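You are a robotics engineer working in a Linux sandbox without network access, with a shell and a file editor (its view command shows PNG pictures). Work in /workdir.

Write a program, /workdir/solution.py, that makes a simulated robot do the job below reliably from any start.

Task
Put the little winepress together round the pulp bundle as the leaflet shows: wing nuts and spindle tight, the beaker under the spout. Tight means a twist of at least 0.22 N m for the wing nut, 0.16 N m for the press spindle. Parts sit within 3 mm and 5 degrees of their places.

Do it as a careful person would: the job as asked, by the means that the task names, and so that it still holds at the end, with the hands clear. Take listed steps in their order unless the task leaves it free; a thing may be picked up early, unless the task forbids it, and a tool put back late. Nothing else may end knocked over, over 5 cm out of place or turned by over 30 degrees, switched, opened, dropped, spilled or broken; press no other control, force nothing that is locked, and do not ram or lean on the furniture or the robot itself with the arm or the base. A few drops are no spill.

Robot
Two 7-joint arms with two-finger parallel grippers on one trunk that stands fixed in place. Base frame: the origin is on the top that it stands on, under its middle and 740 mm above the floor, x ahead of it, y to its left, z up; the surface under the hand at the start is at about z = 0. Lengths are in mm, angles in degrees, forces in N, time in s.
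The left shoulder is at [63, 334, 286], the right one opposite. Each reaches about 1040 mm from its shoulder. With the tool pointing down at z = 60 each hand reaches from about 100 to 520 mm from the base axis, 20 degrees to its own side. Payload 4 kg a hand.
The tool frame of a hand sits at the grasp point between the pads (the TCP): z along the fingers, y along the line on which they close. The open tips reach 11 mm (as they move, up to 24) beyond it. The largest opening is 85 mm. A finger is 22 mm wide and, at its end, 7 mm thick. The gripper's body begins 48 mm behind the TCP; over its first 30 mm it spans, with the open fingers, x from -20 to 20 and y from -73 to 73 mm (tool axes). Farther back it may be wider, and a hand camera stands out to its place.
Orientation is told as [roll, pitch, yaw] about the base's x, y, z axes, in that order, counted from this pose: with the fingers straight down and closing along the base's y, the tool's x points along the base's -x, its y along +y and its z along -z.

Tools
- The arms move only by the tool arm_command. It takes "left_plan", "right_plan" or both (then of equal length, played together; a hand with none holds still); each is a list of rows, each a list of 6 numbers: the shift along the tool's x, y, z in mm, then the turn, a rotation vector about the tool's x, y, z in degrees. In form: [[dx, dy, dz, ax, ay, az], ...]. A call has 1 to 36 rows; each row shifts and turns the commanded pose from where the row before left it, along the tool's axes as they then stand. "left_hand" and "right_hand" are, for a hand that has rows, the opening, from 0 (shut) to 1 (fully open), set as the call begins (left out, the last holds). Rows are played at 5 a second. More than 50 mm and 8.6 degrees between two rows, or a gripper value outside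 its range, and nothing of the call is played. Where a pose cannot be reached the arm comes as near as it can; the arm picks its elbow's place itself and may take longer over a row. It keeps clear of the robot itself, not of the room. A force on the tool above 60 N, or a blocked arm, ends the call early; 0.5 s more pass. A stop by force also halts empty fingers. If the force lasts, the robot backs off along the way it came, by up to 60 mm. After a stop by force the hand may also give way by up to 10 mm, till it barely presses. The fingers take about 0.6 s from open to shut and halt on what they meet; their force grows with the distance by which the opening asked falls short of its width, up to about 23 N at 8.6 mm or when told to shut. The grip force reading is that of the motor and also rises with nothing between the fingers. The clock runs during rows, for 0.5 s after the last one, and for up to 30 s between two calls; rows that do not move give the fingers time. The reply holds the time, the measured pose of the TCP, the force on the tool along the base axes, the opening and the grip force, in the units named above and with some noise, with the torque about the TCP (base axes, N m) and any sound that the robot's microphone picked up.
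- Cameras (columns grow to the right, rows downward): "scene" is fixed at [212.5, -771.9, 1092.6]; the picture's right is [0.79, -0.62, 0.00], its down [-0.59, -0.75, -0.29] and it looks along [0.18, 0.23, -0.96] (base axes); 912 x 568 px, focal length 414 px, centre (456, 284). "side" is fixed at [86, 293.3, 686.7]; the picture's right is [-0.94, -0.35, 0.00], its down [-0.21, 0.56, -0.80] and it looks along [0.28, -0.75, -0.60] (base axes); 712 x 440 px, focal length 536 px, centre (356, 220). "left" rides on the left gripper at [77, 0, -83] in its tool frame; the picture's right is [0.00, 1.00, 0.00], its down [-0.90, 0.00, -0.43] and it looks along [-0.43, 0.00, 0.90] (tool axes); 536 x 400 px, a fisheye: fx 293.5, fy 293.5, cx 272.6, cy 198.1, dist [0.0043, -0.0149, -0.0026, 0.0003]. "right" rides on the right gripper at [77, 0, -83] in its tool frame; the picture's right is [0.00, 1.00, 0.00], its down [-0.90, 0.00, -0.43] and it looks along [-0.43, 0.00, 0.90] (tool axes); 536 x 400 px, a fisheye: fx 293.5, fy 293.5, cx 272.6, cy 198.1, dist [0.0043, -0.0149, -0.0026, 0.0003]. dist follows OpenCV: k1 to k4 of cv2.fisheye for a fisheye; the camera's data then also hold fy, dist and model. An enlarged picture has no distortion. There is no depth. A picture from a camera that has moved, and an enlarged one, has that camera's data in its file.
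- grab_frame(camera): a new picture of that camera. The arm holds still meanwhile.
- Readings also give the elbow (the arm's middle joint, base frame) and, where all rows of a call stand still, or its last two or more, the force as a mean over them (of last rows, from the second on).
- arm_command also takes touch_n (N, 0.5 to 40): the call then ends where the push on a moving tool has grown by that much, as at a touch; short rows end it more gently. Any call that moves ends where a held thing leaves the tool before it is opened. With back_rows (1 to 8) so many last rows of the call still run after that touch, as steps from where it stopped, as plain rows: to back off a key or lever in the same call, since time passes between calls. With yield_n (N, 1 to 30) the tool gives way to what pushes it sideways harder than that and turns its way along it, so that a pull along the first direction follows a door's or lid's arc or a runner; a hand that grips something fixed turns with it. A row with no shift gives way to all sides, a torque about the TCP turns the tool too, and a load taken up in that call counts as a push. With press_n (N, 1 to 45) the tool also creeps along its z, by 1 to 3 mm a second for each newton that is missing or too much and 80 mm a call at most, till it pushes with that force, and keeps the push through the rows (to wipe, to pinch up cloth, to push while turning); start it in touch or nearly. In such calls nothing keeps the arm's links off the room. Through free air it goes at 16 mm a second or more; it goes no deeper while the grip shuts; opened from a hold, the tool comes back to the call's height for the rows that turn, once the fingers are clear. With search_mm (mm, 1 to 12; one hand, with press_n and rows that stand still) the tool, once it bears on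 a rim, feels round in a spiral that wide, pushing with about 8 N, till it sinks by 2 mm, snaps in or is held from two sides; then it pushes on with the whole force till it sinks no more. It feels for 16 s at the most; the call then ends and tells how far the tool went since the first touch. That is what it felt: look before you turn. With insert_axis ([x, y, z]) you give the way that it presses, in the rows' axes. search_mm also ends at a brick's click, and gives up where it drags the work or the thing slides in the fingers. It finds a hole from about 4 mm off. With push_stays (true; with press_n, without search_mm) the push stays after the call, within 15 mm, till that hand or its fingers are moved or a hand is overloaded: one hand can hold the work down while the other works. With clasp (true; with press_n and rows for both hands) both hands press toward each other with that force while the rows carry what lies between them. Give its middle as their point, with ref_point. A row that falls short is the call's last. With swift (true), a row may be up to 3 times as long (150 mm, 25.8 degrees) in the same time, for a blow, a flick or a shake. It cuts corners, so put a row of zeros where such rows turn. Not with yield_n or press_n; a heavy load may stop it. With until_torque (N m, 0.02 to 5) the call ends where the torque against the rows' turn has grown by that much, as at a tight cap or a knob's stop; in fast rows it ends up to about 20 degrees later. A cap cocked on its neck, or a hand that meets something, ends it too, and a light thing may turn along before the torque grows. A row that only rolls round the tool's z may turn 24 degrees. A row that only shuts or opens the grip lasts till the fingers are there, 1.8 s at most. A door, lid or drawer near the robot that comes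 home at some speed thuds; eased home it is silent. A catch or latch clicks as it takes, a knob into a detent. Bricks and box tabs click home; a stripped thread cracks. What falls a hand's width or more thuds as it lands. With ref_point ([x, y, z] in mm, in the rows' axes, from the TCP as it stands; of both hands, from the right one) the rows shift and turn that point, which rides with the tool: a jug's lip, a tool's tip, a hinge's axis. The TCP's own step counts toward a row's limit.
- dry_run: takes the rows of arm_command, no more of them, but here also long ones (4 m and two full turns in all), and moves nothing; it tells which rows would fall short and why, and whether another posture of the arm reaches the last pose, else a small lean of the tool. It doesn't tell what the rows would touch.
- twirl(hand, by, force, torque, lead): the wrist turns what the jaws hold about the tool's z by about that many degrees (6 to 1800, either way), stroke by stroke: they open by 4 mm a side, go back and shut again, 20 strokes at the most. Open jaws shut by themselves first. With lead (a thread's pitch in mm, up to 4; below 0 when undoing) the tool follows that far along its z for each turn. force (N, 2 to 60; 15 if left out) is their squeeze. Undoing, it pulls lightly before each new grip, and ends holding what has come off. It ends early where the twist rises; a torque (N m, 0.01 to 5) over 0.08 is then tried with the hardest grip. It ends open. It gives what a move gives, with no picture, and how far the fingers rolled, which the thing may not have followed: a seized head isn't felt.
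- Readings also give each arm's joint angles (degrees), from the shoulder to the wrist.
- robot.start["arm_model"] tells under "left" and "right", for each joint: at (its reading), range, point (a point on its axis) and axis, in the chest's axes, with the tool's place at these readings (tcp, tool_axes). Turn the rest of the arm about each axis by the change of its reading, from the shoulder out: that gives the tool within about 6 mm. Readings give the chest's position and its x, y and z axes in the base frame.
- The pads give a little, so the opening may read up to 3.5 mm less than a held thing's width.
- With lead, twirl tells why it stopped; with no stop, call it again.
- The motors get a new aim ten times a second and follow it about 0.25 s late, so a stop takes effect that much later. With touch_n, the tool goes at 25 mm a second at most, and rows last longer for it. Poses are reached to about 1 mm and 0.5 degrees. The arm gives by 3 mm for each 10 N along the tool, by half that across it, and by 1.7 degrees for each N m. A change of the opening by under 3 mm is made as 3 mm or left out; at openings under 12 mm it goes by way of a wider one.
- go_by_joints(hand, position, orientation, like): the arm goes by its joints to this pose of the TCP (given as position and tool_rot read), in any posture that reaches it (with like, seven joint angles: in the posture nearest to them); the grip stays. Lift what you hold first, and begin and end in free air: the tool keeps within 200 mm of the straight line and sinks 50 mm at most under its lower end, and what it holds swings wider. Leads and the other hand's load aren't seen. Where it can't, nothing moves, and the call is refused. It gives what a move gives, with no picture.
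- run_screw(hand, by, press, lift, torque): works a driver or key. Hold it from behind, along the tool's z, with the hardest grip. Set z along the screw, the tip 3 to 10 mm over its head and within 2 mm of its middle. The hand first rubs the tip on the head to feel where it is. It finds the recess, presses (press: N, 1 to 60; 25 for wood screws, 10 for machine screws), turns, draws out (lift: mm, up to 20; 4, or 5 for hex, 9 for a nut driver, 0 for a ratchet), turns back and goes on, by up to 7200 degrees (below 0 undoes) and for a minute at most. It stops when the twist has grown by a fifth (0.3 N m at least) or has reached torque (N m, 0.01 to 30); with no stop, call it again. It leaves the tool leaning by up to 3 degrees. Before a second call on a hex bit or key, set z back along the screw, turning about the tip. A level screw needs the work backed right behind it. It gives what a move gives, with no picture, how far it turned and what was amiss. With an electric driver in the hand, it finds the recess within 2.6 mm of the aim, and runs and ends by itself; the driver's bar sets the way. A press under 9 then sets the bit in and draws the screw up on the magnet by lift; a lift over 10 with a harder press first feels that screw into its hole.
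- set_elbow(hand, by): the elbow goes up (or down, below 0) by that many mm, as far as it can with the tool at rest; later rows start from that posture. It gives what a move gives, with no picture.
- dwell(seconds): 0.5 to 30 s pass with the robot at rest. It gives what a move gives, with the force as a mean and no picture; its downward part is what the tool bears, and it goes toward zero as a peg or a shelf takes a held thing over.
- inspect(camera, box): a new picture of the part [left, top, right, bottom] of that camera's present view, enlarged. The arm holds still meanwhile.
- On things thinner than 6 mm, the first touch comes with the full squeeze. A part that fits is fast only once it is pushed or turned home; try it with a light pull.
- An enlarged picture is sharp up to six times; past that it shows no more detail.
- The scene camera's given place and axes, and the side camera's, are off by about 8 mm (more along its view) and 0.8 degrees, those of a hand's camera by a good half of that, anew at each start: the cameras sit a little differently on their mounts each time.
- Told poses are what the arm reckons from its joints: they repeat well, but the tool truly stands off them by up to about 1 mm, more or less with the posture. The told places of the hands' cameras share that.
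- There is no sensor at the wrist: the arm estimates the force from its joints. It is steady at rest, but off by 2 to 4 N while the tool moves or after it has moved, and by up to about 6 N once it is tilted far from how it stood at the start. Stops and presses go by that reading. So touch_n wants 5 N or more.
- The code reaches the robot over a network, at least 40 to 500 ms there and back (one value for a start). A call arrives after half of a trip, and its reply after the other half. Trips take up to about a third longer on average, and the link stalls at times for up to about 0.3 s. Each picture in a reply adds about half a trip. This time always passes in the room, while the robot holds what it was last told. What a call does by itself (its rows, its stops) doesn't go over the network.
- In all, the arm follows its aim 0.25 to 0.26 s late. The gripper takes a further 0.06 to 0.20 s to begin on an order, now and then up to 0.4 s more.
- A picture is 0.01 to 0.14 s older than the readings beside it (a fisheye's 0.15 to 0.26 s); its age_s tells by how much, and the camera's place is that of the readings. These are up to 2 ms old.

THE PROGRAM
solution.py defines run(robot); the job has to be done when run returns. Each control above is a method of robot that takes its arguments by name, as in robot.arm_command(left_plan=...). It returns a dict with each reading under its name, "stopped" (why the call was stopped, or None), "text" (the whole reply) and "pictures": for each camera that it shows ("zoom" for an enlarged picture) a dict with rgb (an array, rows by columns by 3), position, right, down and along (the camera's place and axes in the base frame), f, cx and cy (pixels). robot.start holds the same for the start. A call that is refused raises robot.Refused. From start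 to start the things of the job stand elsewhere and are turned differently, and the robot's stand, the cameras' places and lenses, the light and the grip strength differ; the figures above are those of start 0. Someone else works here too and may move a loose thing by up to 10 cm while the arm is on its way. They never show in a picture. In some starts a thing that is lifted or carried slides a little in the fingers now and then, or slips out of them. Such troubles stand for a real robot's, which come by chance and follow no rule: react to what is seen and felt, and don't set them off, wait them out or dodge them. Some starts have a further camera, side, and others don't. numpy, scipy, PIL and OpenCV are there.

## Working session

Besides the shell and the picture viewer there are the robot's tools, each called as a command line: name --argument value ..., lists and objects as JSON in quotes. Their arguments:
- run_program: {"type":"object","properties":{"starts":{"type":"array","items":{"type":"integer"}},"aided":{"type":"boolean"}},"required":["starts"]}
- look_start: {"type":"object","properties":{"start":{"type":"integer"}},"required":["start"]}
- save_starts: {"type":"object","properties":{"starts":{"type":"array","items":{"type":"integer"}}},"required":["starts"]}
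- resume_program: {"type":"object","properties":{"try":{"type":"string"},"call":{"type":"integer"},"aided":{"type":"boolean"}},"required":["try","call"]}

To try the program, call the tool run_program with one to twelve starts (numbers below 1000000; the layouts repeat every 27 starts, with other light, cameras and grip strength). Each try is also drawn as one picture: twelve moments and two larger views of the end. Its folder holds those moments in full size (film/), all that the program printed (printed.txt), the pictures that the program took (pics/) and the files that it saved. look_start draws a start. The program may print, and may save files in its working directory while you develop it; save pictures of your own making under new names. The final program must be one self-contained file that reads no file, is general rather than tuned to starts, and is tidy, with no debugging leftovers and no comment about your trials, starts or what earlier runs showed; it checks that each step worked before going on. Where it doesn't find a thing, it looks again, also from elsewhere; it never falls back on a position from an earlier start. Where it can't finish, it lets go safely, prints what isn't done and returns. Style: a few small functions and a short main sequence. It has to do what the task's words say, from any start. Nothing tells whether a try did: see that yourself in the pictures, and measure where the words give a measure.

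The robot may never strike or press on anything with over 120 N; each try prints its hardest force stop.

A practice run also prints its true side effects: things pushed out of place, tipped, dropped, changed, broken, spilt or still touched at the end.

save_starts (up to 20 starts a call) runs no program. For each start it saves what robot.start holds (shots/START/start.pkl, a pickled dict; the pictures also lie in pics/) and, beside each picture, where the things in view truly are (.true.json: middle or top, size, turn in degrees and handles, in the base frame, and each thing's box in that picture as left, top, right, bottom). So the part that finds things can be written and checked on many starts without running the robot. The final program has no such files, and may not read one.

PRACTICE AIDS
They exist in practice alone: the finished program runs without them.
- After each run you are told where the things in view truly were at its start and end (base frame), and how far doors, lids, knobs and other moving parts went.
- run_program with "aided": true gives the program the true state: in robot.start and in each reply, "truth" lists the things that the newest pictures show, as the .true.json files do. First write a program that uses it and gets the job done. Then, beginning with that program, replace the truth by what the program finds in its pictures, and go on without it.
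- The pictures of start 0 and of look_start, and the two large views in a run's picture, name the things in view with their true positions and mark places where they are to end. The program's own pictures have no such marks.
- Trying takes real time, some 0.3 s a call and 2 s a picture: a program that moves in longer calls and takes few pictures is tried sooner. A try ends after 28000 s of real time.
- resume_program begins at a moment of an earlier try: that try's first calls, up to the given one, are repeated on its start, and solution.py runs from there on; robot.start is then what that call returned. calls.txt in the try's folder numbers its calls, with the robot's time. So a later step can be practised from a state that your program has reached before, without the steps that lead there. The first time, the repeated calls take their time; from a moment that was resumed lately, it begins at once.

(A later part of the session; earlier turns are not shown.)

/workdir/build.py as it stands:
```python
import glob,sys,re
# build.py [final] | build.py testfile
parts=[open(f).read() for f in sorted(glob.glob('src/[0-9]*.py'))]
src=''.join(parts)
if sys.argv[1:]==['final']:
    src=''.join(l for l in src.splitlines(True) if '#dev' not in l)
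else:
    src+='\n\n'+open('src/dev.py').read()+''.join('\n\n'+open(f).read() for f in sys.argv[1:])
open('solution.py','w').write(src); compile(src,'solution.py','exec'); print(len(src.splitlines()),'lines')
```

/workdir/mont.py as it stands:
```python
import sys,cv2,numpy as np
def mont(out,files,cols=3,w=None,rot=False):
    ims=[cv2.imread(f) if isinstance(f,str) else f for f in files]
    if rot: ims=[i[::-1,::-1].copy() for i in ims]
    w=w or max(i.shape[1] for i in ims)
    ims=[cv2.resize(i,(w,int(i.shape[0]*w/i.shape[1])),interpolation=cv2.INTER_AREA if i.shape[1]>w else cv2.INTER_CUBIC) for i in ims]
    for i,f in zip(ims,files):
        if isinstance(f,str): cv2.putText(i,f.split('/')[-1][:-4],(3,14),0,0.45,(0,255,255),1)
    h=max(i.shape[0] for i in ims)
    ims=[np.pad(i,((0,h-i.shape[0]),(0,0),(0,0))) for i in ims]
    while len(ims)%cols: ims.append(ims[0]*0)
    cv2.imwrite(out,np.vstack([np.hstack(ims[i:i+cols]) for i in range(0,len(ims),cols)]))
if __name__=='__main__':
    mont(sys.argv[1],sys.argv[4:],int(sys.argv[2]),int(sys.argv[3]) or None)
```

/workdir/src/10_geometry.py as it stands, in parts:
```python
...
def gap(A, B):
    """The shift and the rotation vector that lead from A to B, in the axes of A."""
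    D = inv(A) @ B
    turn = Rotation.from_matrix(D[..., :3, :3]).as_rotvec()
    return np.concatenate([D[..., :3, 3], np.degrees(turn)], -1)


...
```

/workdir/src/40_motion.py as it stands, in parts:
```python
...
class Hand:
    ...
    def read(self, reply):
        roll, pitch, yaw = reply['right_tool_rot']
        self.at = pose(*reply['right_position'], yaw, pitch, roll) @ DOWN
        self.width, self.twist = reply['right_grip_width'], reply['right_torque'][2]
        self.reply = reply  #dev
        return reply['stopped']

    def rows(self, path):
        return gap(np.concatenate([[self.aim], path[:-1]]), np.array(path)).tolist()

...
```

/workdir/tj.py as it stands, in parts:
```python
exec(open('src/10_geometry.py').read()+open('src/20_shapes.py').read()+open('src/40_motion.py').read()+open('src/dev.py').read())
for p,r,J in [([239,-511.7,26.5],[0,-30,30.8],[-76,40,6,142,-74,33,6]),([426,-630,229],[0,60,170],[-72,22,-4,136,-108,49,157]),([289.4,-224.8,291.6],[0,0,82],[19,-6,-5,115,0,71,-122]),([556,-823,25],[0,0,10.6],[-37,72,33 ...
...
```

```bash
cd /workdir && cat src/50* src/55* src/60* src/dev.py x2.py
```

```text
# ---------------------------------------------------------------- looking and travelling

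def lookout(swing):
    """A high pose from which the hand camera sees a wide strip of the table."""
    return pose(*SHOULDER[:2], yaw=swing) @ pose(380, 0, 400, 90, 15) @ DOWN


class Bench:
    """The hand, and what is known of the things on the table."""

    def __init__(self, robot):
        self.robot, self.hand = robot, Hand(robot)
        self.lens = robot.start['pictures']['right']
        View.mount, View.error = inv(self.hand.at) @ camera_pose(self.lens), np.eye(4)
        self.parts = []
        self.held = self.hold = self.pinched = None  # the part in the fingers, its pose there and their opening
        self.cleared = []  # where parts were taken from

    def all(self, name):
        return [part for part in self.parts if part.kind.name == name]

    def things(self, *but):
        return [(TRUNK, np.eye(4))] + [(part.kind.shape, part.X) for part in self.parts if part not in but]

    def near(self, X, reach, *but):
        """The things that may hide something at X."""
        return [(shape, Y) for shape, Y in self.things(*but)[1:]
                if norm(placed(Y, shape.skin)[:, :2] - X[:2, 3], axis=1).min() < reach]

    def look(self, points=None):
        """A new picture: enlarged round the points, if they take up a small part of it."""
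        size = np.array(self.lens['rgb'].shape[1::-1])
        uv = to_pixels(self.lens, placed(inv(self.hand.at @ View.mount), points)) if points is not None else [0 * size, size]
        low, high = np.clip([np.min(uv, 0) - 20, np.max(uv, 0) + 20], 0, size)
        half = max(50, *(high - low) / 2)
        if half > 180:
            reply = self.robot.grab_frame(camera='right')
        else:
            middle = np.clip((low + high) / 2, half, size - half)
            reply = self.robot.inspect(camera='right', box=[int(n) for n in (*middle - half, *middle + half)])
        return View(next(iter(reply['pictures'].values())), self.hand.width)

    def travel(self, goal, width=None):
        """Take the hand and what it holds to goal, clear of all things."""
        hand, room = self.hand, Room(self.things(self.held))
        points = np.vstack([gripper(round(w)).skin for w in (hand.width, width or hand.width)]
                           + ([placed(self.hold, self.held.kind.shape.skin)] if self.held else []))
        for attempt in range(2):
            cost, path = min(((room.cost(path, points), path) for path in routes(hand.aim, goal)), key=lambda way: way[0])
            log('  travel', show(goal @ DOWN), 'cost', cost, len(path), 'top', path[:, 2, 3].max().round())  #dev
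            if cost < np.inf and hand.can_follow(path):
                stopped = hand.play([*path[1:], goal], width)
                if stopped:
                    raise Failed(stopped)
                if norm(gap(hand.at, goal)) < 4:
                    return
            if not attempt:
                self.unfold(goal)
        raise Failed('the arm has no way there')

    def holding(self):
        return self.hand.width > self.pinched * 0.6 - 0.5

    def let_go(self, width, rise):
        """Open the fingers and draw them up."""
        self.hand.play([self.hand.at], min(width, 85))
        self.hand.move(raised(self.hand.aim, rise), 15)
        self.held = None

    def unfold(self, goal):
        """Rise, and take an easy posture high above goal."""
        self.hand.move(raised(self.hand.aim, max(0, 380 - self.hand.aim[2, 3])))
        self.hand.go_by_joints(from_polar(overhead(to_polar(goal), 400, 0)))

    def park_left(self):
        """Take the left arm out of the way."""
        x, y, z = self.robot.start['left_position']
        corners = [T @ DOWN for T in (pose(x, y, z), pose(460, y, 420), pose(380, 330, 450, 30), pose(150, 680, 450, 100))]
        path = np.concatenate([corners[:1]] + [line(A, B) for A, B in zip(corners, corners[1:])])
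        self.robot.arm_command(left_plan=gap(path[:-1], path[1:]).tolist())

    def overview(self):
        """Wide pictures of the whole table."""
        swings, views = [-75, -48, -21, 6, 33, 60], []
        for swing in swings if bearing(self.hand.aim[:3, 3] - SHOULDER) < 0 else swings[::-1]:
            self.travel(lookout(swing), None if self.held else 85)
            views.append(self.look())
        return views

    def find(self, name, chart):
        """The pose at which a chart best shows a further part of that kind, or None."""
        kind, found = KINDS[name], [(0.06, None)]
        guesses = chart.matches(kind, Room(self.things()), 4)
        if name == 'spindle':
            guesses += [block.X @ place for block in self.all('block') for place in IN_BLOCK]
        for X in guesses:
            others, points = self.near(X, 150), placed(X, kind.shape.skin[::5])
            views = sorted(chart.views, key=lambda view: norm(view.camera[:3, 3] - X[:3, 3]) / 500
                           - view.shows(points, others).mean())
            if name == 'base':
                X, quality = fit(PRESS, X, views[:1], (6, 6, 5, 0.7, 0.7, 3))
            else:
                X, quality = kind.fit(X, views[:3], others, 3)
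            if all(norm(gap(kind.pivot(part.X), kind.pivot(X))) > 18 for part in self.all(name)):
                found.append((quality * chart.likeness(kind, X), X))
                log('  candidate', name, show(X), round(quality, 2), round(found[-1][0], 2))  #dev
        self.found = found  #dev
        return max(found, key=lambda match: match[0])[1]

    def survey(self):
        """Find the press, the parts and what is in the way, and calibrate the camera."""
        views = self.overview()
        for names in (('base', 'leaflet'), ('rack', 'block', 'beam', 'hoop', 'follower', 'bundle', 'beaker', 'spindle', 'nut', 'nut')):
            chart = Chart(views, self.things())
            for name in names:
                X = self.find(name, chart)
                if X is None:
                    raise Failed(f'the {name} is not to be seen')
                self.parts.append(Part(KINDS[name], X))
                log('found', name, show(X))  #dev
            if 'base' in names:
                self.calibrate(self.parts[0])
        self.parts += [Part(KINDS['stave'], self.all('rack')[0].X @ pocket) for pocket in POCKETS]

    def search(self, part):
        """Find a part that is not where it was thought to be."""
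        log('search', part.kind.name)  #dev
        self.parts.remove(part)
        views = self.overview()
        X = self.find(part.kind.name, Chart(views, self.things()))
        self.parts.append(part)
        if X is None:
            raise Failed(f'the {part.kind.name} is not to be seen')
        part.X = X

    def locate(self, part, reach=4, slack=None):
        """Look at a part closely and put its pose right; returns whether it is there."""
        view = self.look(part.skin)
        X, quality = part.kind.fit(part.X, [view], self.near(part.X, 150, part), reach, slack)
        log('locate', part.kind.name, round(quality, 2), show(X), 'moved', gap(part.X, X)); keep(view, part.kind.shape, X, self.near(part.X, 150, part))  #dev
        if quality > 0.15:
            part.X = X
        return quality > 0.15

    def check_hold(self, view):
        """Put right how the held part sits in the fingers; returns whether it is still there."""
        kind, X = self.held.kind, view.tool @ self.hold
        pivot = view.tool @ pose(z=15)
        X, quality = fit(kind.shape, X, [view], (2.5, 0.7, 2.5, 1, 3, 1), (), pivot)
        log('hold', kind.name, round(quality, 2), 'moved', gap(pivot, X @ inv(view.tool @ self.hold) @ pivot)); keep(view, kind.shape, X, ())  #dev
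        if quality > 0.15:
            self.hold = inv(view.tool) @ X
        return quality > 0.15

    def check_press(self, view):
        """Put right where the press stands, with all that is fitted to it; returns whether it is there."""
        base, fitted = self.parts[0], [part for part in self.parts if part.done]
        group = Group([(part.kind.shape, inv(base.X) @ part.X) for part in fitted])
        others = [(self.held.kind.shape, view.tool @ self.hold)] if self.held else []
        X, quality = fit(group, base.X, [view], (1.5, 1.5, 0, 0, 0, 0.2), others)
        log('press', round(quality, 2), 'moved', gap(base.X, X)); keep(view, group, X, others)  #dev
        if quality > 0.15:
            shift = X @ inv(base.X)
            for part in fitted:
                part.X = shift @ part.X
        return quality > 0.15

    def calibrate(self, base):
        """Look at the press from several sides, to learn its place and how the camera sits."""
        views, swing = [], bearing(base.X[:3, 3] - SHOULDER)
        for yaw, height in ((35, 330), (95, 190), (155, 330), (215, 190), (275, 330)):
            T = pose(*base.X[:2, 3], height, swing + yaw) @ pose(-30, 0, 0, 0, 10) @ DOWN
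            if strain(T) < 1.5:
                self.travel(T)
                views.append(self.look(placed(base.X, np.vstack([circle(95, 70), circle(30, 4, 0, -116)]))))
        base.X, base.done = calibrate(views, base.X), True


# ---------------------------------------------------------------- choosing grips

CLEARANCE, RELEASE = 20, 12  # by so much the fingers open wider than a part, to take it and to let it go
HOVER = 55  # the hand looks at a part from this far above its grip


def grips(part):
    """The tool poses from which a part can be pinched where it lies, each with the width to expect."""
    for frame, width, depth, most in part.kind.pinches:
        C = part.X @ frame
        for side, lean in product((1, -1) if abs(C[2, 1]) < 0.3 else (), range(-most, most + 1, 5)):
            across = np.cross(side * C[:3, 1], (0, 0, 1))
            F = np.eye(4)
            F[:3] = np.column_stack([across / norm(across), side * C[:3, 1], np.cross(across / norm(across), side * C[:3, 1]), C[:3, 3]])
            x, angle = -0.15 * lean, np.radians(lean)
            z = finger_reach(width) - (depth - (11 - abs(x)) * abs(np.sin(angle))) / np.cos(angle)
            yield F @ pose(pitch=lean) @ DOWN @ pose(-x, 0, -z), width


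def effort(T, room, width, opening, rise):
    """How awkward it is to work at tool poses T and to rise from there; infinite where it can't be done."""
    cost = strain(T) + 0.5 * strain(raised(T, rise)) + ((180 - tilt(T)) / 45) ** 2
    cost[tilt(T) < 112] = np.inf
    points, fine = np.vstack([gripper(round(w)).skin for w in (width, width + opening)]), np.isfinite(cost)
    tips, body = points[points[:, 2] > -12], points[points[:, 2] <= -12]
    barred = room.hits(raised(T[fine], 8), tips) | room.hits(raised(T[fine], -3), body)
    cost[fine] += np.where(barred, np.inf, room.hits(T[fine], body[body[:, 2] < -45], wide=True))
    return cost


def best_transfer(bench, part, goals, rise):
    """The easiest grip on a part that also lets it be put at one of the goals: cost, tool pose and width."""
    room, best = Room(bench.things(part)), (np.inf, None, None)
    options = list(grips(part))
    for width in {width for _, width in options}:
        T = np.array([T for T, w in options if w == width])
        cost = effort(T, room, width, CLEARANCE, HOVER) + norm(gap(bench.hand.aim, T)[:, 3:], axis=1) / 300
        for i in np.argsort(cost):
            if cost[i] < best[0]:
                total = cost[i] + end_costs(T[i], goals @ inv(part.X) @ T[i], room, width, rise).min()
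                best = min(best, (total, T[i], width), key=lambda option: option[0])
    return best


def end_costs(T, ends, room, width, rise):
    return effort(ends, room, width, RELEASE, rise) + abs(joints(ends)[6] - joints(T)[6]) / 300


# ---------------------------------------------------------------- picking and placing

def spun(X, by):
    return np.array([X @ pose(yaw=yaw) for yaw in range(0, 360, by)])


def pick(bench, part, goals, rise):
    """Take hold of a part so that it can go to one of the goals, and lift it. Returns whether that worked."""
    hand, seen = bench.hand, False
    for _ in range(5):
        cost, T, width = best_transfer(bench, part, goals, rise)
        log('grip', part.kind.name, round(cost, 2), None if T is None else show(T @ DOWN), width)  #dev
        if T is None:
            return False
        if seen and norm(gap(hand.aim, raised(T, HOVER))) < 20:
            break
        bench.travel(raised(T, HOVER), 85)
        seen = bench.locate(part)
        if not seen:
            bench.search(part)
    else:
        return False
    hand.play([raised(T, HOVER)] * 3, width + CLEARANCE)
    hand.move(T, 10, touch_n=10)
    if hand.at[2, 3] < T[2, 3] + 5 and abs(hand.grip(0) - width) < 5:
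        bench.held, bench.hold, bench.pinched = part, inv(hand.at) @ part.X, hand.width
        hand.play([*line(T, raised(T, 20), 5), *line(raised(T, 20), raised(T, max(50, np.ptp(part.skin[:, 2]) + 12)), 20)])
        if bench.holding():
            return True
    bench.let_go(width + CLEARANCE, HOVER)
    return False


def put(bench, goals, rise, aside=np.eye(4)):
    """Lower the held part onto the easiest of the goals, which ride with the press. Returns that goal or None."""
    hand, part, base = bench.hand, bench.held, bench.parts[0]
    ends = base.X @ goals @ inv(bench.hold)
    goal = goals[end_costs(hand.aim, ends, Room(bench.things(part)), bench.pinched, rise).argmin()]
    bench.travel(raised(base.X @ aside @ goal @ inv(bench.hold), rise))
    for attempt in range(3):
        skin = part.kind.shape.skin
        view = bench.look(np.vstack([placed(hand.at @ bench.hold, skin), placed(base.X @ goal, skin)]))
        if not (bench.holding() and bench.check_hold(view)):
            break
        bench.check_press(view)
        T, beside = (base.X @ shift @ goal @ inv(bench.hold) for shift in (np.eye(4), aside))
        hand.move(raised(beside, rise))
        if norm(gap(T, beside)) > 1:
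            hand.play([*line(hand.aim, raised(beside, 4), 10), *line(raised(beside, 4), raised(T, 4), 10)], touch_n=8)
        if norm((hand.aim - T)[:2, 3]) < 1:
            hand.move(raised(T, -5), 10, touch_n=8)
        log('put', part.kind.name, 'short by', gap(T, hand.at), round(hand.at[2, 3] - T[2, 3], 1))  #dev
        if norm((hand.at - T)[:2, 3]) < 3 and hand.at[2, 3] < T[2, 3] + 2.5:
            bench.let_go(bench.pinched + RELEASE, HOVER)
            return goal
        hand.play([*line(hand.aim, raised(beside, hand.aim[2, 3] - T[2, 3]), 10), *line(raised(beside, hand.aim[2, 3] - T[2, 3]), raised(beside, rise), 20)])
    raise Failed('could not put')


def install(bench, part, goals, rise, aside=np.eye(4)):
    """Bring a part to one of its places on the press and see that it sits there."""
    base = bench.parts[0]
    for _ in range(4):
        origin = part.X
        if not pick(bench, part, base.X @ goals, rise):
            continue
        goal = put(bench, goals, rise, aside)
        part.X = base.X @ goal
        bench.hand.grip(85)
        if bench.locate(part, 1.5, 1.5):
            part.done = True
            bench.cleared.append(origin)
            return goal
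    raise Failed(f'the {part.kind.name} would not go into its place')
import pickle, time, os  #dev
np.set_printoptions(precision=1, suppress=True, linewidth=220)  #dev
_LOG = [None]; _KEEP = []  #dev
def log(*a):  #dev
    if _LOG[0] is None: _LOG[0] = open('log.txt', 'w')  #dev
    print(*a, file=_LOG[0], flush=True)  #dev
def show(X): return np.round([*X[:3, 3], *Rotation.from_matrix(X[:3, :3]).as_euler('xyz', degrees=True)], 1)  #dev
def trace(h, n, o):  #dev
    l = h.reply; extra = [x for x in l['text'].split('\n') if not x.startswith(('time', 'left_', 'right_', 'chest', 'right joints', 'left joints'))]  #dev
    log('   t', l['time'], n, o or '', show(h.at @ DOWN), 'err', gap(h.aim, h.at), 'F', l['right_force'], 'Tz', l['right_torque'][2], 'w', l['right_grip_width'], 'J', [round(j) for j in l['right_joint angles']], ' | '.join(extra)[:160])  #dev
def keep(view, shape, X, others):  #dev
    im = view.lens['rgb'][:, :, ::-1].copy()  #dev
    for u in view.pixels(X, view.edges(shape, X, others)[0]): cv2.circle(im, tuple(int(round(c * 16)) for c in u), 10, (0, 255, 0), -1, cv2.LINE_AA, 4)  #dev
    _KEEP.append(1); cv2.imwrite(f'fit{len(_KEEP):03d}.jpg', im); log('     -> fit%03d' % len(_KEEP))  #dev
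def state(b, tag):  #dev
    pickle.dump(([(p.kind.name, p.X, p.done) for p in b.parts], View.error, View.mount, b.cleared), open(f'state_{tag}.pkl', 'wb')); log('STATE', tag, 't', b.hand.reply['time'])  #dev
def run(robot):
    _LOG[0]=None; _KEEP.clear()
    b=Bench(robot); b.park_left(); b.hand.go_by_joints(lookout(-48)); b.survey(); state(b,'survey')
    install(b,b.all('bundle')[0],spun(pose(z=78.5),15),50); state(b,'bundle')
    free=list(SLOTS)
    for p in sorted(b.all('stave'),key=lambda p:norm(p.X[:2,3]-SHOULDER[:2])):
        g=install(b,p,np.concatenate([spun(S,180) for S in free]),105); free=[S for S in free if norm((S-g)[:2,3])>5]
    state(b,'staves')
    install(b,b.all('hoop')[0],spun(pose(z=136),15),45); state(b,'hoop')
    install(b,b.all('follower')[0],spun(pose(z=114),15),60); state(b,'follower')
    install(b,b.all('beam')[0],spun(pose(z=172),180),45); state(b,'beam')
```

```bash
cd /workdir && python3 - <<'E'
import re
p='src/40_motion.py'; s=open(p).read()
s=s.replace("""        return gap(np.concatenate([[self.aim], path[:-1]]), np.array(path)).tolist()""","""        poses = np.array([self.aim, *path])
        return gap(poses[:-1], poses[1:]).tolist()""")
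open(p,'w').write(s)
E
python3 build.py x2.py; tail -30 runs/016_start27/log.txt
```

```text
1048 lines
  candidate spindle [ 366.2 -907.9   -3.3   -0.1   -4.5    1. ] 0.16 0.0
  candidate spindle [ 371.5 -906.2   -0.4   -0.7   -9.     7.4] 0.18 0.0
  candidate spindle [ 371.4 -906.8    0.3   -2.7   -8.3   20.9] 0.13 0.0
  candidate spindle [ 370.2 -909.4    6.2   -3.8   -3.9   51.6] 0.06 0.0
  candidate spindle [ 368.5 -904.8    0.8   -2.4    2.1   58.5] 0.05 0.0
  candidate spindle [ 367.  -911.5    5.1    4.     8.2   77.7] 0.05 0.0
  candidate spindle [ 378.3 -904.5    2.6   -1.6    3.    86.1] 0.1 0.0
  candidate spindle [ 376.4 -903.6    3.     2.4    2.3  102.5] 0.09 0.0
  candidate spindle [ 370.4 -906.6    2.6    4.3    1.6  121.9] 0.04 0.0
  candidate spindle [ 372.7 -905.6    1.9    4.2    1.4  129. ] 0.06 0.0
  candidate spindle [ 365.4 -902.9    3.9    0.8    6.8  151.6] 0.13 0.0
  candidate spindle [ 363.2 -905.7   -0.1    0.2    1.9  174.6] 0.14 0.0
found spindle [ 453.8 -734.2    9.7   93.3    3.5  -84.4]
  candidate nut [ 256.1 -502.4    5.9   90.9   -0.2  -58.9] 0.28 0.26
  candidate nut [ 204.  -439.3    6.8   91.8   -2.3   -2.4] 0.29 0.23
  candidate nut [ 219.8 -459.7    7.4   91.2    0.8  175.5] 0.1 0.05
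  candidate nut [333.2 179.3  11.6  91.5   0.2  88.4] 0.14 0.04
found nut [ 256.1 -502.4    5.9   90.9   -0.2  -58.9]
  candidate nut [ 204.  -439.3    6.8   91.8   -2.3   -2.4] 0.29 0.23
  candidate nut [ 219.8 -459.7    7.4   91.2    0.8  175.5] 0.1 0.05
found nut [ 204.  -439.3    6.8   91.8   -2.3   -2.4]
STATE survey t 43.1
grip bundle 0.11 [ 164.7 -693.8   66.7   -0.1   -0.  -135. ] 20.5
  travel [ 164.7 -693.8  121.7   -0.1   -0.  -135. ] cost 12 12 top 330.0
   t 61.9 12 {'right_hand': 1.0} [ 165.9 -694.3  120.8    0.    -0.  -134.6] err [ 0.5  1.2  0.9 -0.1 -0.  -0.4] F [0.1, -1.4, -0.5] Tz 0.01 w 85.1 J [-103, 31, -40, 114, 27, 45, 92] 
locate bundle 0.36 [ 163.8 -693.2    7.9   -3.4    4.    -0.1] moved [-0.3  1.   4.3 -2.9  3.2 -0. ]
     -> fit001
grip bundle 0.04 [ 167.6 -689.9   71.7   -0.4   -5.  -135. ] 20.5
   t 63.4 3 {'right_hand': 0.4764705882352941} [ 168.5 -691.4  126.8   -0.2   -5.1 -134.6] err [-0.4  1.7 -0.  -0.2 -0.1 -0.4] F [0.1, -0.9, 0.4] Tz 0.0 w 41.2 J [-97, 28, -37, 116, 31, 44, 86] 
   t 66.1 6 {'touch_n': 10} [ 169.1 -691.1   71.3   -0.2   -5.  -134.6] err [ 0.3  1.9  0.4 -0.2 -0.  -0.4] F [0.1, -1.5, 0.9] Tz 0.26 w 41.2 J [-91, 34, -30, 119, 38, 35, 79] 
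```

run_program --starts '[27]'

```text
start 27: the program crashed; ended at 376 s after 220 calls; force stops 0; side effects: jp hoop is still touched; picture: runs/017_start27/film.png
truly, at the start (base frame, mm): winepress base middle [409.0, -510.0, 101.0], turned -87.0 degrees; oak stave middle [201.0, -160.0, 52.0], turned -98.0 degrees; oak stave middle [194.0, -212.0, 52.0], turned -98.0 degrees; oak stave middle [187.0, -264.0, 52.0], turned -98.0 degrees; oak stave middle [249.0, -167.0, 52.0], turned -98.0 degrees; oak stave middle [242.0, -218.0, 52.0], turned -98.0 degrees; oak stave middle [235.0, -270.0, 52.0], turned -98.0 degrees; oak stave middle [296.0, -173.0, 52.0], turned -98.0 degrees; oak stave middle [290.0, -225.0, 52.0], turned -98.0 degrees; oak stave middle [283.0, -276.0, 52.0], turned -98.0 degrees; tied pulp bundle middle [164.0, -692.0, 33.0], turned 40.0 degrees; steel hoop middle [440.0, -135.0, 10.0], turned -72.0 degrees; wooden follower middle [246.0, -850.0, 22.0], turned -82.0 degrees; crossbeam middle [555.0, -824.0, 9.0], turned -169.0 degrees; juice beaker middle [159.0, -390.0, 19.0], turned -33.0 degrees; wing nut middle [245.0, -508.0, 10.0], turned -59.0 degrees
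truly, at the end (base frame, mm): winepress base middle [409.0, -510.0, 101.0], turned -87.0 degrees; oak stave middle [379.0, -491.0, 105.0], turned -107.0 degrees; oak stave middle [404.0, -459.0, 105.0], turned -147.0 degrees; oak stave middle [449.0, -568.0, 105.0], turned -167.0 degrees; oak stave middle [483.0, -545.0, 105.0], turned -127.0 degrees; oak stave middle [409.0, -562.0, 105.0], turned 153.0 degrees; oak stave middle [381.0, -532.0, 105.0], turned -67.0 degrees; oak stave middle [444.0, -450.0, 105.0], turned 173.0 degrees; oak stave middle [480.0, -469.0, 105.0], turned -48.0 degrees; oak stave middle [495.0, -506.0, 105.0], turned 92.0 degrees; tied pulp bundle middle [436.0, -514.0, 106.0], turned 71.0 degrees; steel hoop middle [438.0, -509.0, 190.0], turned -115.0 degrees; wooden follower middle [246.0, -850.0, 22.0], turned -82.0 degrees; crossbeam middle [555.0, -824.0, 9.0], turned -169.0 degrees; juice beaker middle [159.0, -390.0, 19.0], turned -33.0 degrees; wing nut middle [245.0, -508.0, 10.0], turned -59.0 degrees
Traceback (most recent call last):
  File "solution.py", line 1046, in run
    install(b,b.all('hoop')[0],spun(pose(z=136),15),45); state(b,'hoop')
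    ~~~~~~~^^^^^^^^^^^^^^^^^^^^^^^^^^^^^^^^^^^^^^^^^^^^
  File "solution.py", line 1010, in install
    goal = put(bench, goals, rise, aside)
  File "solution.py", line 1000, in put
    raise Failed('could not put')
<run_path>.Failed: could not put
```

```bash
cd /workdir && grep -n -v '^   t \|travel\|candidate\|-> fit' runs/017_start27/log.txt | cut -c1-170 | sed -n 14,200p; echo; sed -n '/STATE staves/,$p' runs/017_start27/log.txt | cut -c1-260
```

```text
95:found nut [ 203.2 -438.8    5.5   92.4   -2.5   -3. ]
96:STATE survey t 44.7
97:grip bundle 0.1 [ 164.5 -693.    68.6   -0.4   -0.  -135. ] 20.5
100:locate bundle 0.35 [ 163.6 -694.     7.3   -5.1    5.3   -0.3] moved [-0.5 -1.2  1.8 -5.2  4.8 -0. ]
102:grip bundle 0.03 [ 168.4 -689.4   70.9   -0.1   -5.  -135. ] 20.5
109:hold bundle 0.33 moved [ 1.3  1.3  1.  -0.7 -2.1 -0.3]
111:press 0.6 moved [ 0.6 -0.4  0.   0.   0.  -0.1]
115:put bundle short by [ 0.3  1.2 -0.1 -0.6 -0.3 -0.1] 0.1
119:locate bundle 0.31 [ 437.8 -516.8   81.4   -2.6    2.6   32.2] moved [-2.7 -6.2  2.9 -2.6  2.6  0. ]
121:STATE bundle t 84.7
122:grip stave 1.21 [ 191.2 -258.7  106.7   -0.2  -25.   -97.7] 9
125:locate stave 0.52 [ 189.  -264.5    4.7   -0.3    0.1   82.3] moved [-1.9  1.  -1.3 -0.4 -0.2  0.1]
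127:grip stave 1.18 [ 189.2 -260.   105.2    0.3  -30.   -97.9] 9
134:hold stave 0.58 moved [-0.9  0.1 -0.4  0.   0.2 -0.4]
136:press 0.39 moved [-0.6 -0.3 -0.   0.   0.   0.1]
140:put stave short by [-0.  -0.4 -1.  -0.  -0.3 -0.3] 0.9
144:locate stave 0.6 [ 450.8 -567.8   58.8   -0.1   -0.3   12.5] moved [ 1.6 -0.3  0.8 -0.  -0.2  0.2]
146:grip stave 0.78 [ 198.  -208.8  106.    -0.2  -15.   -97.8] 9
149:locate stave 0.57 [ 196.4 -211.4    4.7   -0.2    0.1   82.3] moved [-0.2  0.9 -1.  -0.4 -0.3  0.1]
151:grip stave 0.6 [ 196.3 -209.1  105.     0.2  -15.   -97.8] 9
158:hold stave 0.57 moved [-1.7  0.4 -0.5  0.4  0.2 -0.4]
160:press 0.46 moved [-0.5  0.2 -0.   0.   0.   0.2]
164:put stave short by [-0.1  0.4 -0.9 -0.1  0.1 -0.3] 0.9
168:locate stave 0.6 [ 405.6 -459.8   57.4   -0.1   -0.1   32.5] moved [ 0.4 -1.2 -0.5 -0.1 -0.1 -0. ]
170:grip stave 1.02 [ 238.6 -266.   106.5   -0.2  -20.   -97.8] 9
173:locate stave 0.59 [ 237.2 -270.6    4.4   -0.3    0.1   82.3] moved [-1.3  0.5 -1.4 -0.4 -0.3  0.1]
175:grip stave 0.92 [ 237.2 -266.8  105.1    0.3  -25.   -97.8] 9
182:hold stave 0.59 moved [-0.4  0.3 -1.5  0.9 -0.2  0.3]
184:press 0.42 moved [ 0.4  0.3  0.   0.  -0.  -0.2]
188:put stave short by [-0.4  1.  -1.   0.1  0.  -0.2] 1.1
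192:locate stave 0.59 [ 382.4 -531.2   58.9   -0.3    0.1  112.8] moved [ 0.7 -0.8  1.  -0.2  0.1  0.5]
194:grip stave 0.4 [ 245.6 -215.3  105.8   -0.2  -15.   -97.8] 9
197:locate stave 0.51 [ 244.1 -218.2    4.6   -0.3    0.1   82.4] moved [-0.5  0.8 -0.9 -0.4 -0.3  0.2]
199:grip stave 0.31 [ 243.9 -216.   104.9    0.3  -15.   -97.7] 9
206:hold stave 0.58 moved [-1.3  0.2 -0.5  0.5  0.2  0.2]
208:press 0.37 moved [ 0.2 -0.4 -0.   0.  -0.  -0. ]
212:put stave short by [ 0.5 -1.5 -1.3 -0.2 -0.4 -0. ] 1.1
216:locate stave 0.58 [ 410.3 -562.8   57.8    0.1   -1.   -27.5] moved [ 1.5  0.3 -0.2  0.1 -1.   0.2]
218:grip stave 0.68 [ 205.  -158.   105.2   -0.2  -10.   -97.8] 9
221:locate stave 0.63 [ 203.  -160.1    4.5   -0.2    0.1   82.3] moved [-0.5  1.4 -0.9 -0.4 -0.2  0.2]
223:grip stave 0.33 [ 202.8 -158.6  104.3    0.2  -10.   -97.7] 9
230:hold stave 0.59 moved [-1.8  0.2 -0.7  0.2  0.1 -0.5]
232:press 0.4 moved [ 0.  -0.   0.   0.  -0.   0.3]
236:put stave short by [ 0.3  1.  -0.5 -0.  -0.1 -0.5] 0.4
240:locate stave 0.57 [ 377.6 -491.    58.     1.8    0.8   72.1] moved [ 0.3  2.3  0.1  1.9  0.8 -0.5]
242:grip stave 0.56 [ 286.  -273.4  106.1   -0.2  -15.   -97.8] 9
245:locate stave 0.61 [ 285.1 -276.8    4.6   -0.4    0.1   82.3] moved [-0.9  0.2 -1.2 -0.6 -0.3  0.1]
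247:grip stave 0.55 [ 284.7 -274.5  104.9    0.4  -15.   -97.8] 9
254:hold stave 0.57 moved [-0.9  0.1 -0.7  0.3  0.2 -0.5]
256:press 0.38 moved [-0.9 -0.   0.   0.   0.  -0.2]
260:put stave short by [-0.8 -0.4 -0.6  0.1 -0.3 -0.3] 0.8
264:locate stave 0.56 [ 496.2 -507.3   58.2    0.1   -0.4  -87.5] moved [ 1.   0.3  0.1  0.  -0.4  0.1]
266:grip stave 0.67 [ 252.4 -165.8  103.5    0.1    0.    82.2] 9
269:locate stave 0.67 [ 250.3 -166.7    4.1   -0.1   -0.2   82.5] moved [-0.6  1.6 -1.1 -0.3 -0.6  0.4]
271:grip stave 0.68 [ 250.1 -167.   102.4   -0.1   -0.    82.5] 9
278:hold stave 0.51 moved [-0.8  1.4 -0.5  0.1  0.   0.3]
280:press 0.35 moved [ 0.1  0.3  0.   0.   0.  -0.1]
284:put stave short by [-1.  -0.5  0.3  0.1 -0.  -0.1] -0.3
288:locate stave 0.51 [ 485.6 -547.1   59.1   -1.4   -0.3   52.4] moved [-0.2 -2.5  1.  -1.3 -0.3  0.1]
290:grip stave 0.57 [ 292.8 -223.9  103.7    0.1    0.    82.2] 9
293:locate stave 0.62 [ 291.2 -224.7    4.9   -0.2   -0.1   82.5] moved [-0.6  1.2 -0.6 -0.3 -0.4  0.3]
295:grip stave 0.52 [ 290.9 -224.8  103.2   -0.2   -0.    82.5] 9
302:hold stave 0.55 moved [-0.4  0.6 -0.2 -0.2 -0.6 -0. ]
304:press 0.36 moved [-0.1 -0.2 -0.   0.  -0.   0.2]
308:put stave short by [ 0.2 -0.7 -0.3 -0.3 -0.2 -0. ] 0.3
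312:locate stave 0.59 [ 480.2 -468.9   57.8   -0.    -0.2  132.6] moved [-0.   0.2 -0.3  0.  -0.3  0. ]
314:grip stave 1.56 [ 300.  -171.8  104.2   -0.2   -5.   -97.8] 9
317:locate stave 0.6 [ 299.  -172.4    5.6   -0.2   -0.3   82.4] moved [ 0.4  0.7  0.6 -0.4 -0.7  0.2]
319:grip stave 1.13 [ 298.6 -172.2  104.8    0.2   -5.   -97.6] 9
326:hold stave 0.53 moved [-1.5  0.7  0.3  0.3 -0.1  0.4]
328:press 0.37 moved [ 0.8  0.5 -0.   0.   0.   0.2]
332:put stave short by [ -0.4  -0.6 -20.6  -0.2   0.   -0.1] 20.5
334:hold stave 0.51 moved [ 0.1 -0.  -0.1 -0.2  0.1  0. ]
336:press 0.36 moved [-0.3 -0.6  0.  -0.   0.  -0.1]
340:put stave short by [ 0.4 -0.9 -1.  -0.  -0.2 -0.2] 0.9
344:locate stave 0.5 [ 444.5 -450.6   58.4    0.1   -0.1   -7. ] moved [ 0.5 -0.1  0.4  0.1 -0.1  0.4]
346:STATE staves t 342.6
347:grip hoop 0.06 [ 442.6  -71.8   34.3    0.    -0.  -180. ] 15
350:locate hoop 0.59 [ 441.3 -134.7    0.1    0.1   -0.1    0. ] moved [-1.2  0.2  0.   0.1 -0.2  0. ]
352:grip hoop 0.03 [ 441.3  -71.7   34.4   -0.1   -0.  -180. ] 15
359:hold hoop 0.53 moved [-3.2 -0.1 -0.5  0.1 -0.2  0.8]
361:press 0.38 moved [-0.   0.4  0.   0.  -0.   0.2]
365:put hoop short by [ 1.5 -1.5 -7.1  0.2  0.  -0.3] 7.1
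367:hold hoop 0.52 moved [ 0.2  0.   0.1 -0.  -0.   0.2]
369:press 0.4 moved [-0.5 -0.5  0.   0.  -0.   0.1]
373:put hoop short by [ 1.7 -1.7 -7.3 -0.1 -0.  -0. ] 7.3
375:hold hoop 0.52 moved [ 0.2  0.   0.1 -0.  -0.   0.2]
377:press 0.39 moved [-0.  -0.1  0.   0.  -0.   0. ]
381:put hoop short by [ 1.3 -1.2 -7.   0.  -0.  -0.3] 7.0

STATE staves t 342.6
grip hoop 0.06 [ 442.6  -71.8   34.3    0.    -0.  -180. ] 15
  travel [ 442.6  -71.8   89.3    0.    -0.  -180. ] cost 19 19 top 230.0
   t 347.5 19 {'right_hand': 1.0} [ 442.6  -70.6   89.1    0.2   -0.  -179.9] err [ 0.  -1.2  0.2 -0.2  0.  -0.1] F [-0.2, -0.8, 1.3] Tz 0.2 w 84.8 J [33, 36, -1, 101, 1, 44, -35] 
locate hoop 0.59 [ 441.3 -134.7    0.1    0.1   -0.1    0. ] moved [-1.2  0.2  0.   0.1 -0.2  0. ]
     -> fit043
grip hoop 0.03 [ 441.3  -71.7   34.4   -0.1   -0.  -180. ] 15
   t 349.0 3 {'right_hand': 0.4117647058823529} [ 441.9  -71.1   89.2    0.1   -0.  -179.9] err [ 0.6 -0.6  0.2 -0.2  0.  -0.1] F [0.2, -1.0, 0.8] Tz 0.1 w 35.3 J [33, 36, -1, 101, 1, 43, -35] 
   t 351.8 6 {'touch_n': 10} [ 441.5  -71.1   33.9    0.2   -0.  -179.9] err [ 0.2 -0.6  0.5 -0.3  0.  -0.1] F [-0.9, -1.1, 0.5] Tz 0.15 w 35.3 J [33, 42, -1, 103, 2, 35, -35] 
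   t 353.2 1 {'right_hand': 0.0} [ 441.6  -71.    33.9    0.     0.  -179.9] err [ 0.3 -0.7  0.5 -0.1 -0.  -0.1] F [-0.9, -1.1, 1.4] Tz 0.2 w 15.2 J [33, 42, -1, 103, 1, 35, -35] 
   t 355.1 7  [ 441.4  -70.7   84.    -0.1   -0.  -179.9] err [ 0.1 -1.   0.4  0.  -0.  -0.1] F [-0.8, -1.2, -1.1] Tz -0.11 w 15.2 J [33, 36, -2, 101, 1, 42, -35] 
  travel [ 479.3 -462.6  214.8    0.    -0.   137.7] cost 23 23 top 350.0
   t 360.5 23  [ 480.5 -461.9  214.5    0.     0.2  137.9] err [ 0.4 -1.3  0.3  0.   0.2 -0.2] F [-0.5, -1.3, -1.0] Tz 0.27 w 15.2 J [-6, 23, 16, 96, -7, 62, -18] 
hold hoop 0.53 moved [-3.2 -0.1 -0.5  0.1 -0.2  0.8]
     -> fit044
press 0.38 moved [-0.   0.4  0.   0.  -0.   0.2]
     -> fit045
   t 361.7 1  [ 483.1 -463.7  213.7   -0.1    0.2  138.9] err [ 0.4 -1.5  0.6  0.2  0.  -0.3] F [-0.6, -1.1, -0.7] Tz 0.22 w 15.2 J [-7, 23, 16, 96, -7, 62, -17] 
   t 364.3 5 {'touch_n': 8} [ 483.9 -464.4  176.4   -0.1    0.2  138.9] err [  1.5  -1.5 -12.1   0.2   0.   -0.3] F [-1.7, -0.1, 1.4] Tz 0.13 w 15.2 J [-7, 26, 15, 99, -8, 56, -16] stopped in row 5 (right hand): the force on the tool changed by as much as was 
put hoop short by [ 1.5 -1.5 -7.1  0.2  0.  -0.3] 7.1
   t 365.5 3  [ 483.1 -463.7  214.     0.2    0.1  138.9] err [ 0.4 -1.5  0.3 -0.1 -0.1 -0.3] F [-1.5, -0.2, -0.9] Tz 0.02 w 15.2 J [-7, 24, 16, 95, -7, 62, -17] 
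hold hoop 0.52 moved [ 0.2  0.   0.1 -0.  -0.   0.2]
     -> fit046
press 0.4 moved [-0.5 -0.5  0.   0.  -0.   0.1]
     -> fit047
   t 366.8 1  [ 483.  -462.9  214.2    0.2    0.1  138.9] err [ 0.8 -2.   0.1 -0.1 -0.1 -0. ] F [-0.5, -1.1, -0.5] Tz -0.02 w 15.2 J [-6, 23, 16, 95, -7, 62, -17] 
   t 369.3 5 {'touch_n': 8} [ 483.5 -463.7  176.6    0.2    0.2  138.9] err [  1.7  -1.7 -12.3  -0.1  -0.   -0. ] F [-1.7, 0.0, 1.8] Tz 0.08 w 15.2 J [-7, 26, 15, 99, -8, 56, -16] stopped in row 5 (right hand): the force on the tool changed by as much as was a
put hoop short by [ 1.7 -1.7 -7.3 -0.1 -0.  -0. ] 7.3
   t 370.5 3  [ 482.8 -463.8  214.4    0.2    0.1  138.9] err [ 1.2 -1.2 -0.1 -0.1 -0.1 -0. ] F [-0.1, -1.6, -1.1] Tz -0.13 w 15.2 J [-7, 23, 16, 95, -7, 62, -17] 
hold hoop 0.52 moved [ 0.2  0.   0.1 -0.  -0.   0.2]
     -> fit048
press 0.39 moved [-0.  -0.1  0.   0.  -0.   0. ]
     -> fit049
   t 371.8 1  [ 482.9 -463.7  214.6   -0.     0.1  139.4] err [ 1.5 -1.4 -0.2  0.  -0.1 -0.3] F [-0.2, -1.9, -1.9] Tz -0.13 w 15.2 J [-7, 23, 15, 95, -7, 62, -16] 
   t 374.3 6 {'touch_n': 8} [ 482.6 -463.6  176.4    0.     0.2  139.4] err [  1.3  -1.2 -12.    0.   -0.   -0.3] F [-1.6, -0.8, 0.9] Tz 0.04 w 15.2 J [-7, 26, 15, 99, -8, 56, -16] stopped in row 6 (right hand): the force on the tool changed by as much as was 
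put hoop short by [ 1.3 -1.2 -7.   0.  -0.  -0.3] 7.0
   t 375.5 3  [ 482.3 -463.4  214.4    0.     0.1  139.3] err [ 0.9 -1.2 -0.   0.  -0.1 -0.2] F [-0.5, -0.9, -1.8] Tz 0.01 w 15.2 J [-7, 23, 15, 96, -7, 62, -17] 
```

View /workdir/runs/017_start27/film.png

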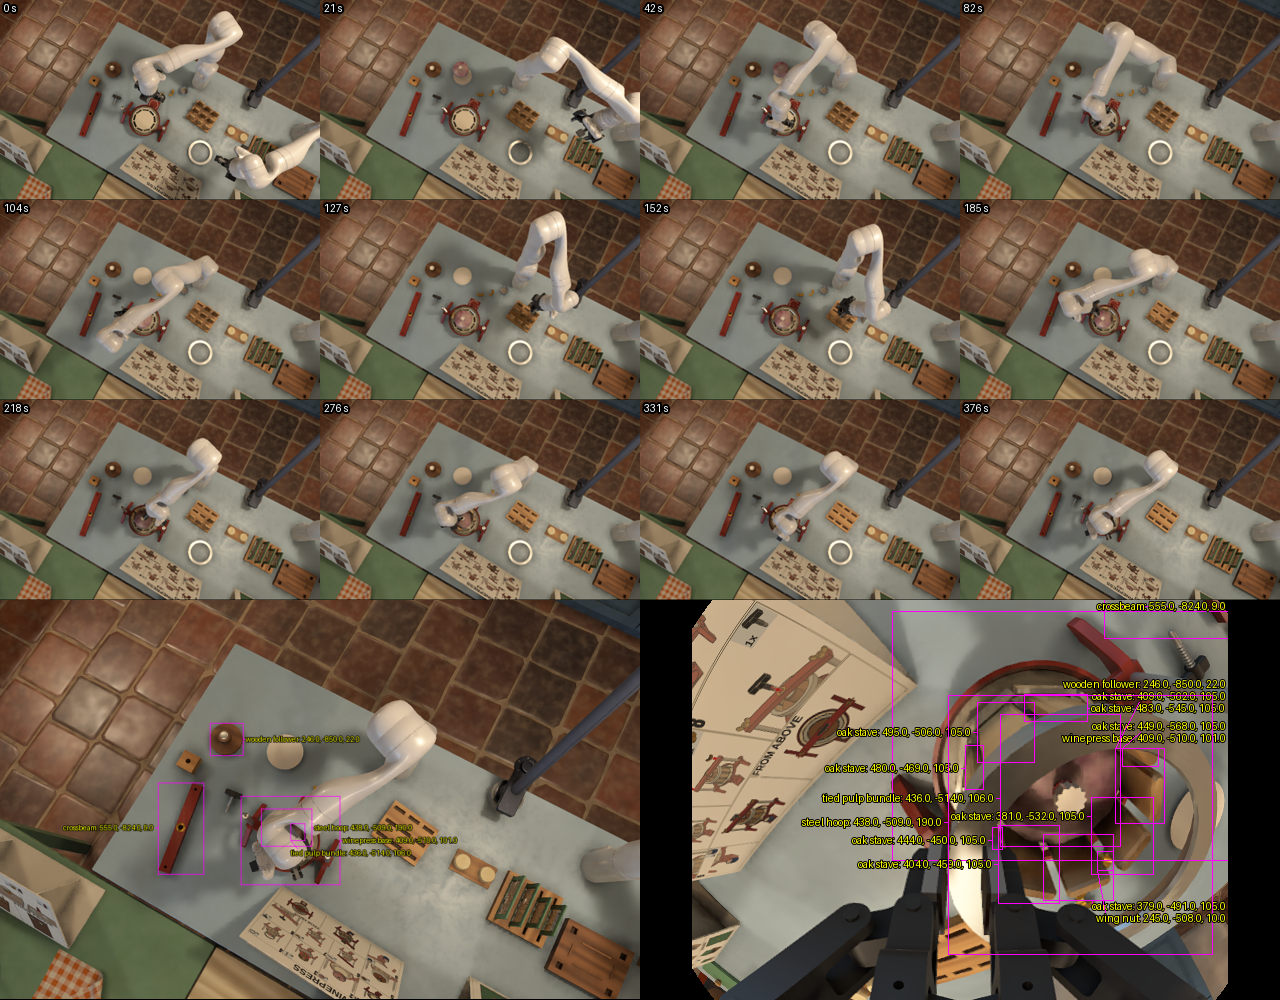

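```bash
cd /workdir && python3 mont.py my/m.png 3 500 runs/017_start27/fit043.jpg runs/017_start27/fit044.jpg runs/017_start27/fit045.jpg runs/017_start27/fit001.jpg runs/017_start27/fit002.jpg runs/017_start27/fit004.jpg; ls my | head -100; tail -22 runs/017_start27/calls.txt | cut -c1-150
```

```text
a.png
a.txt
b.png
b.txt
c.png
chart0.png
chart1.png
chart10.png
chart11.png
chart2.png
chart3.png
chart4.png
chart5.png
chart6.png
chart7.png
chart8.png
chart9.png
col0.pkl
col1.pkl
col10.pkl
col11.pkl
col2.pkl
col3.pkl
col4.pkl
col5.pkl
col6.pkl
col7.pkl
col8.pkl
col9.pkl
f.png
m.png
m1.png
m2.png
p1.pkl
p2.pkl
parts0.pkl
parts1.pkl
parts10.pkl
parts11.pkl
parts2.pkl
parts3.pkl
parts4.pkl
parts5.pkl
parts6.pkl
parts7.pkl
parts8.pkl
parts9.pkl
scenes0.png
scenes1.png
scenes2.png
199 342.7 s inspect
200 343.2 s dry_run
201 347.5 s arm_command
202 347.6 s inspect
203 349.0 s arm_command
204 351.8 s arm_command
205 353.2 s arm_command
206 355.1 s arm_command
207 355.4 s dry_run
208 360.5 s arm_command
209 360.6 s inspect
210 361.7 s arm_command
211 364.3 s arm_command
212 365.5 s arm_command
213 365.5 s inspect
214 366.8 s arm_command
215 369.3 s arm_command
216 370.5 s arm_command
217 370.6 s inspect
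218 371.8 s arm_command
219 374.3 s arm_command
220 375.5 s arm_command
```

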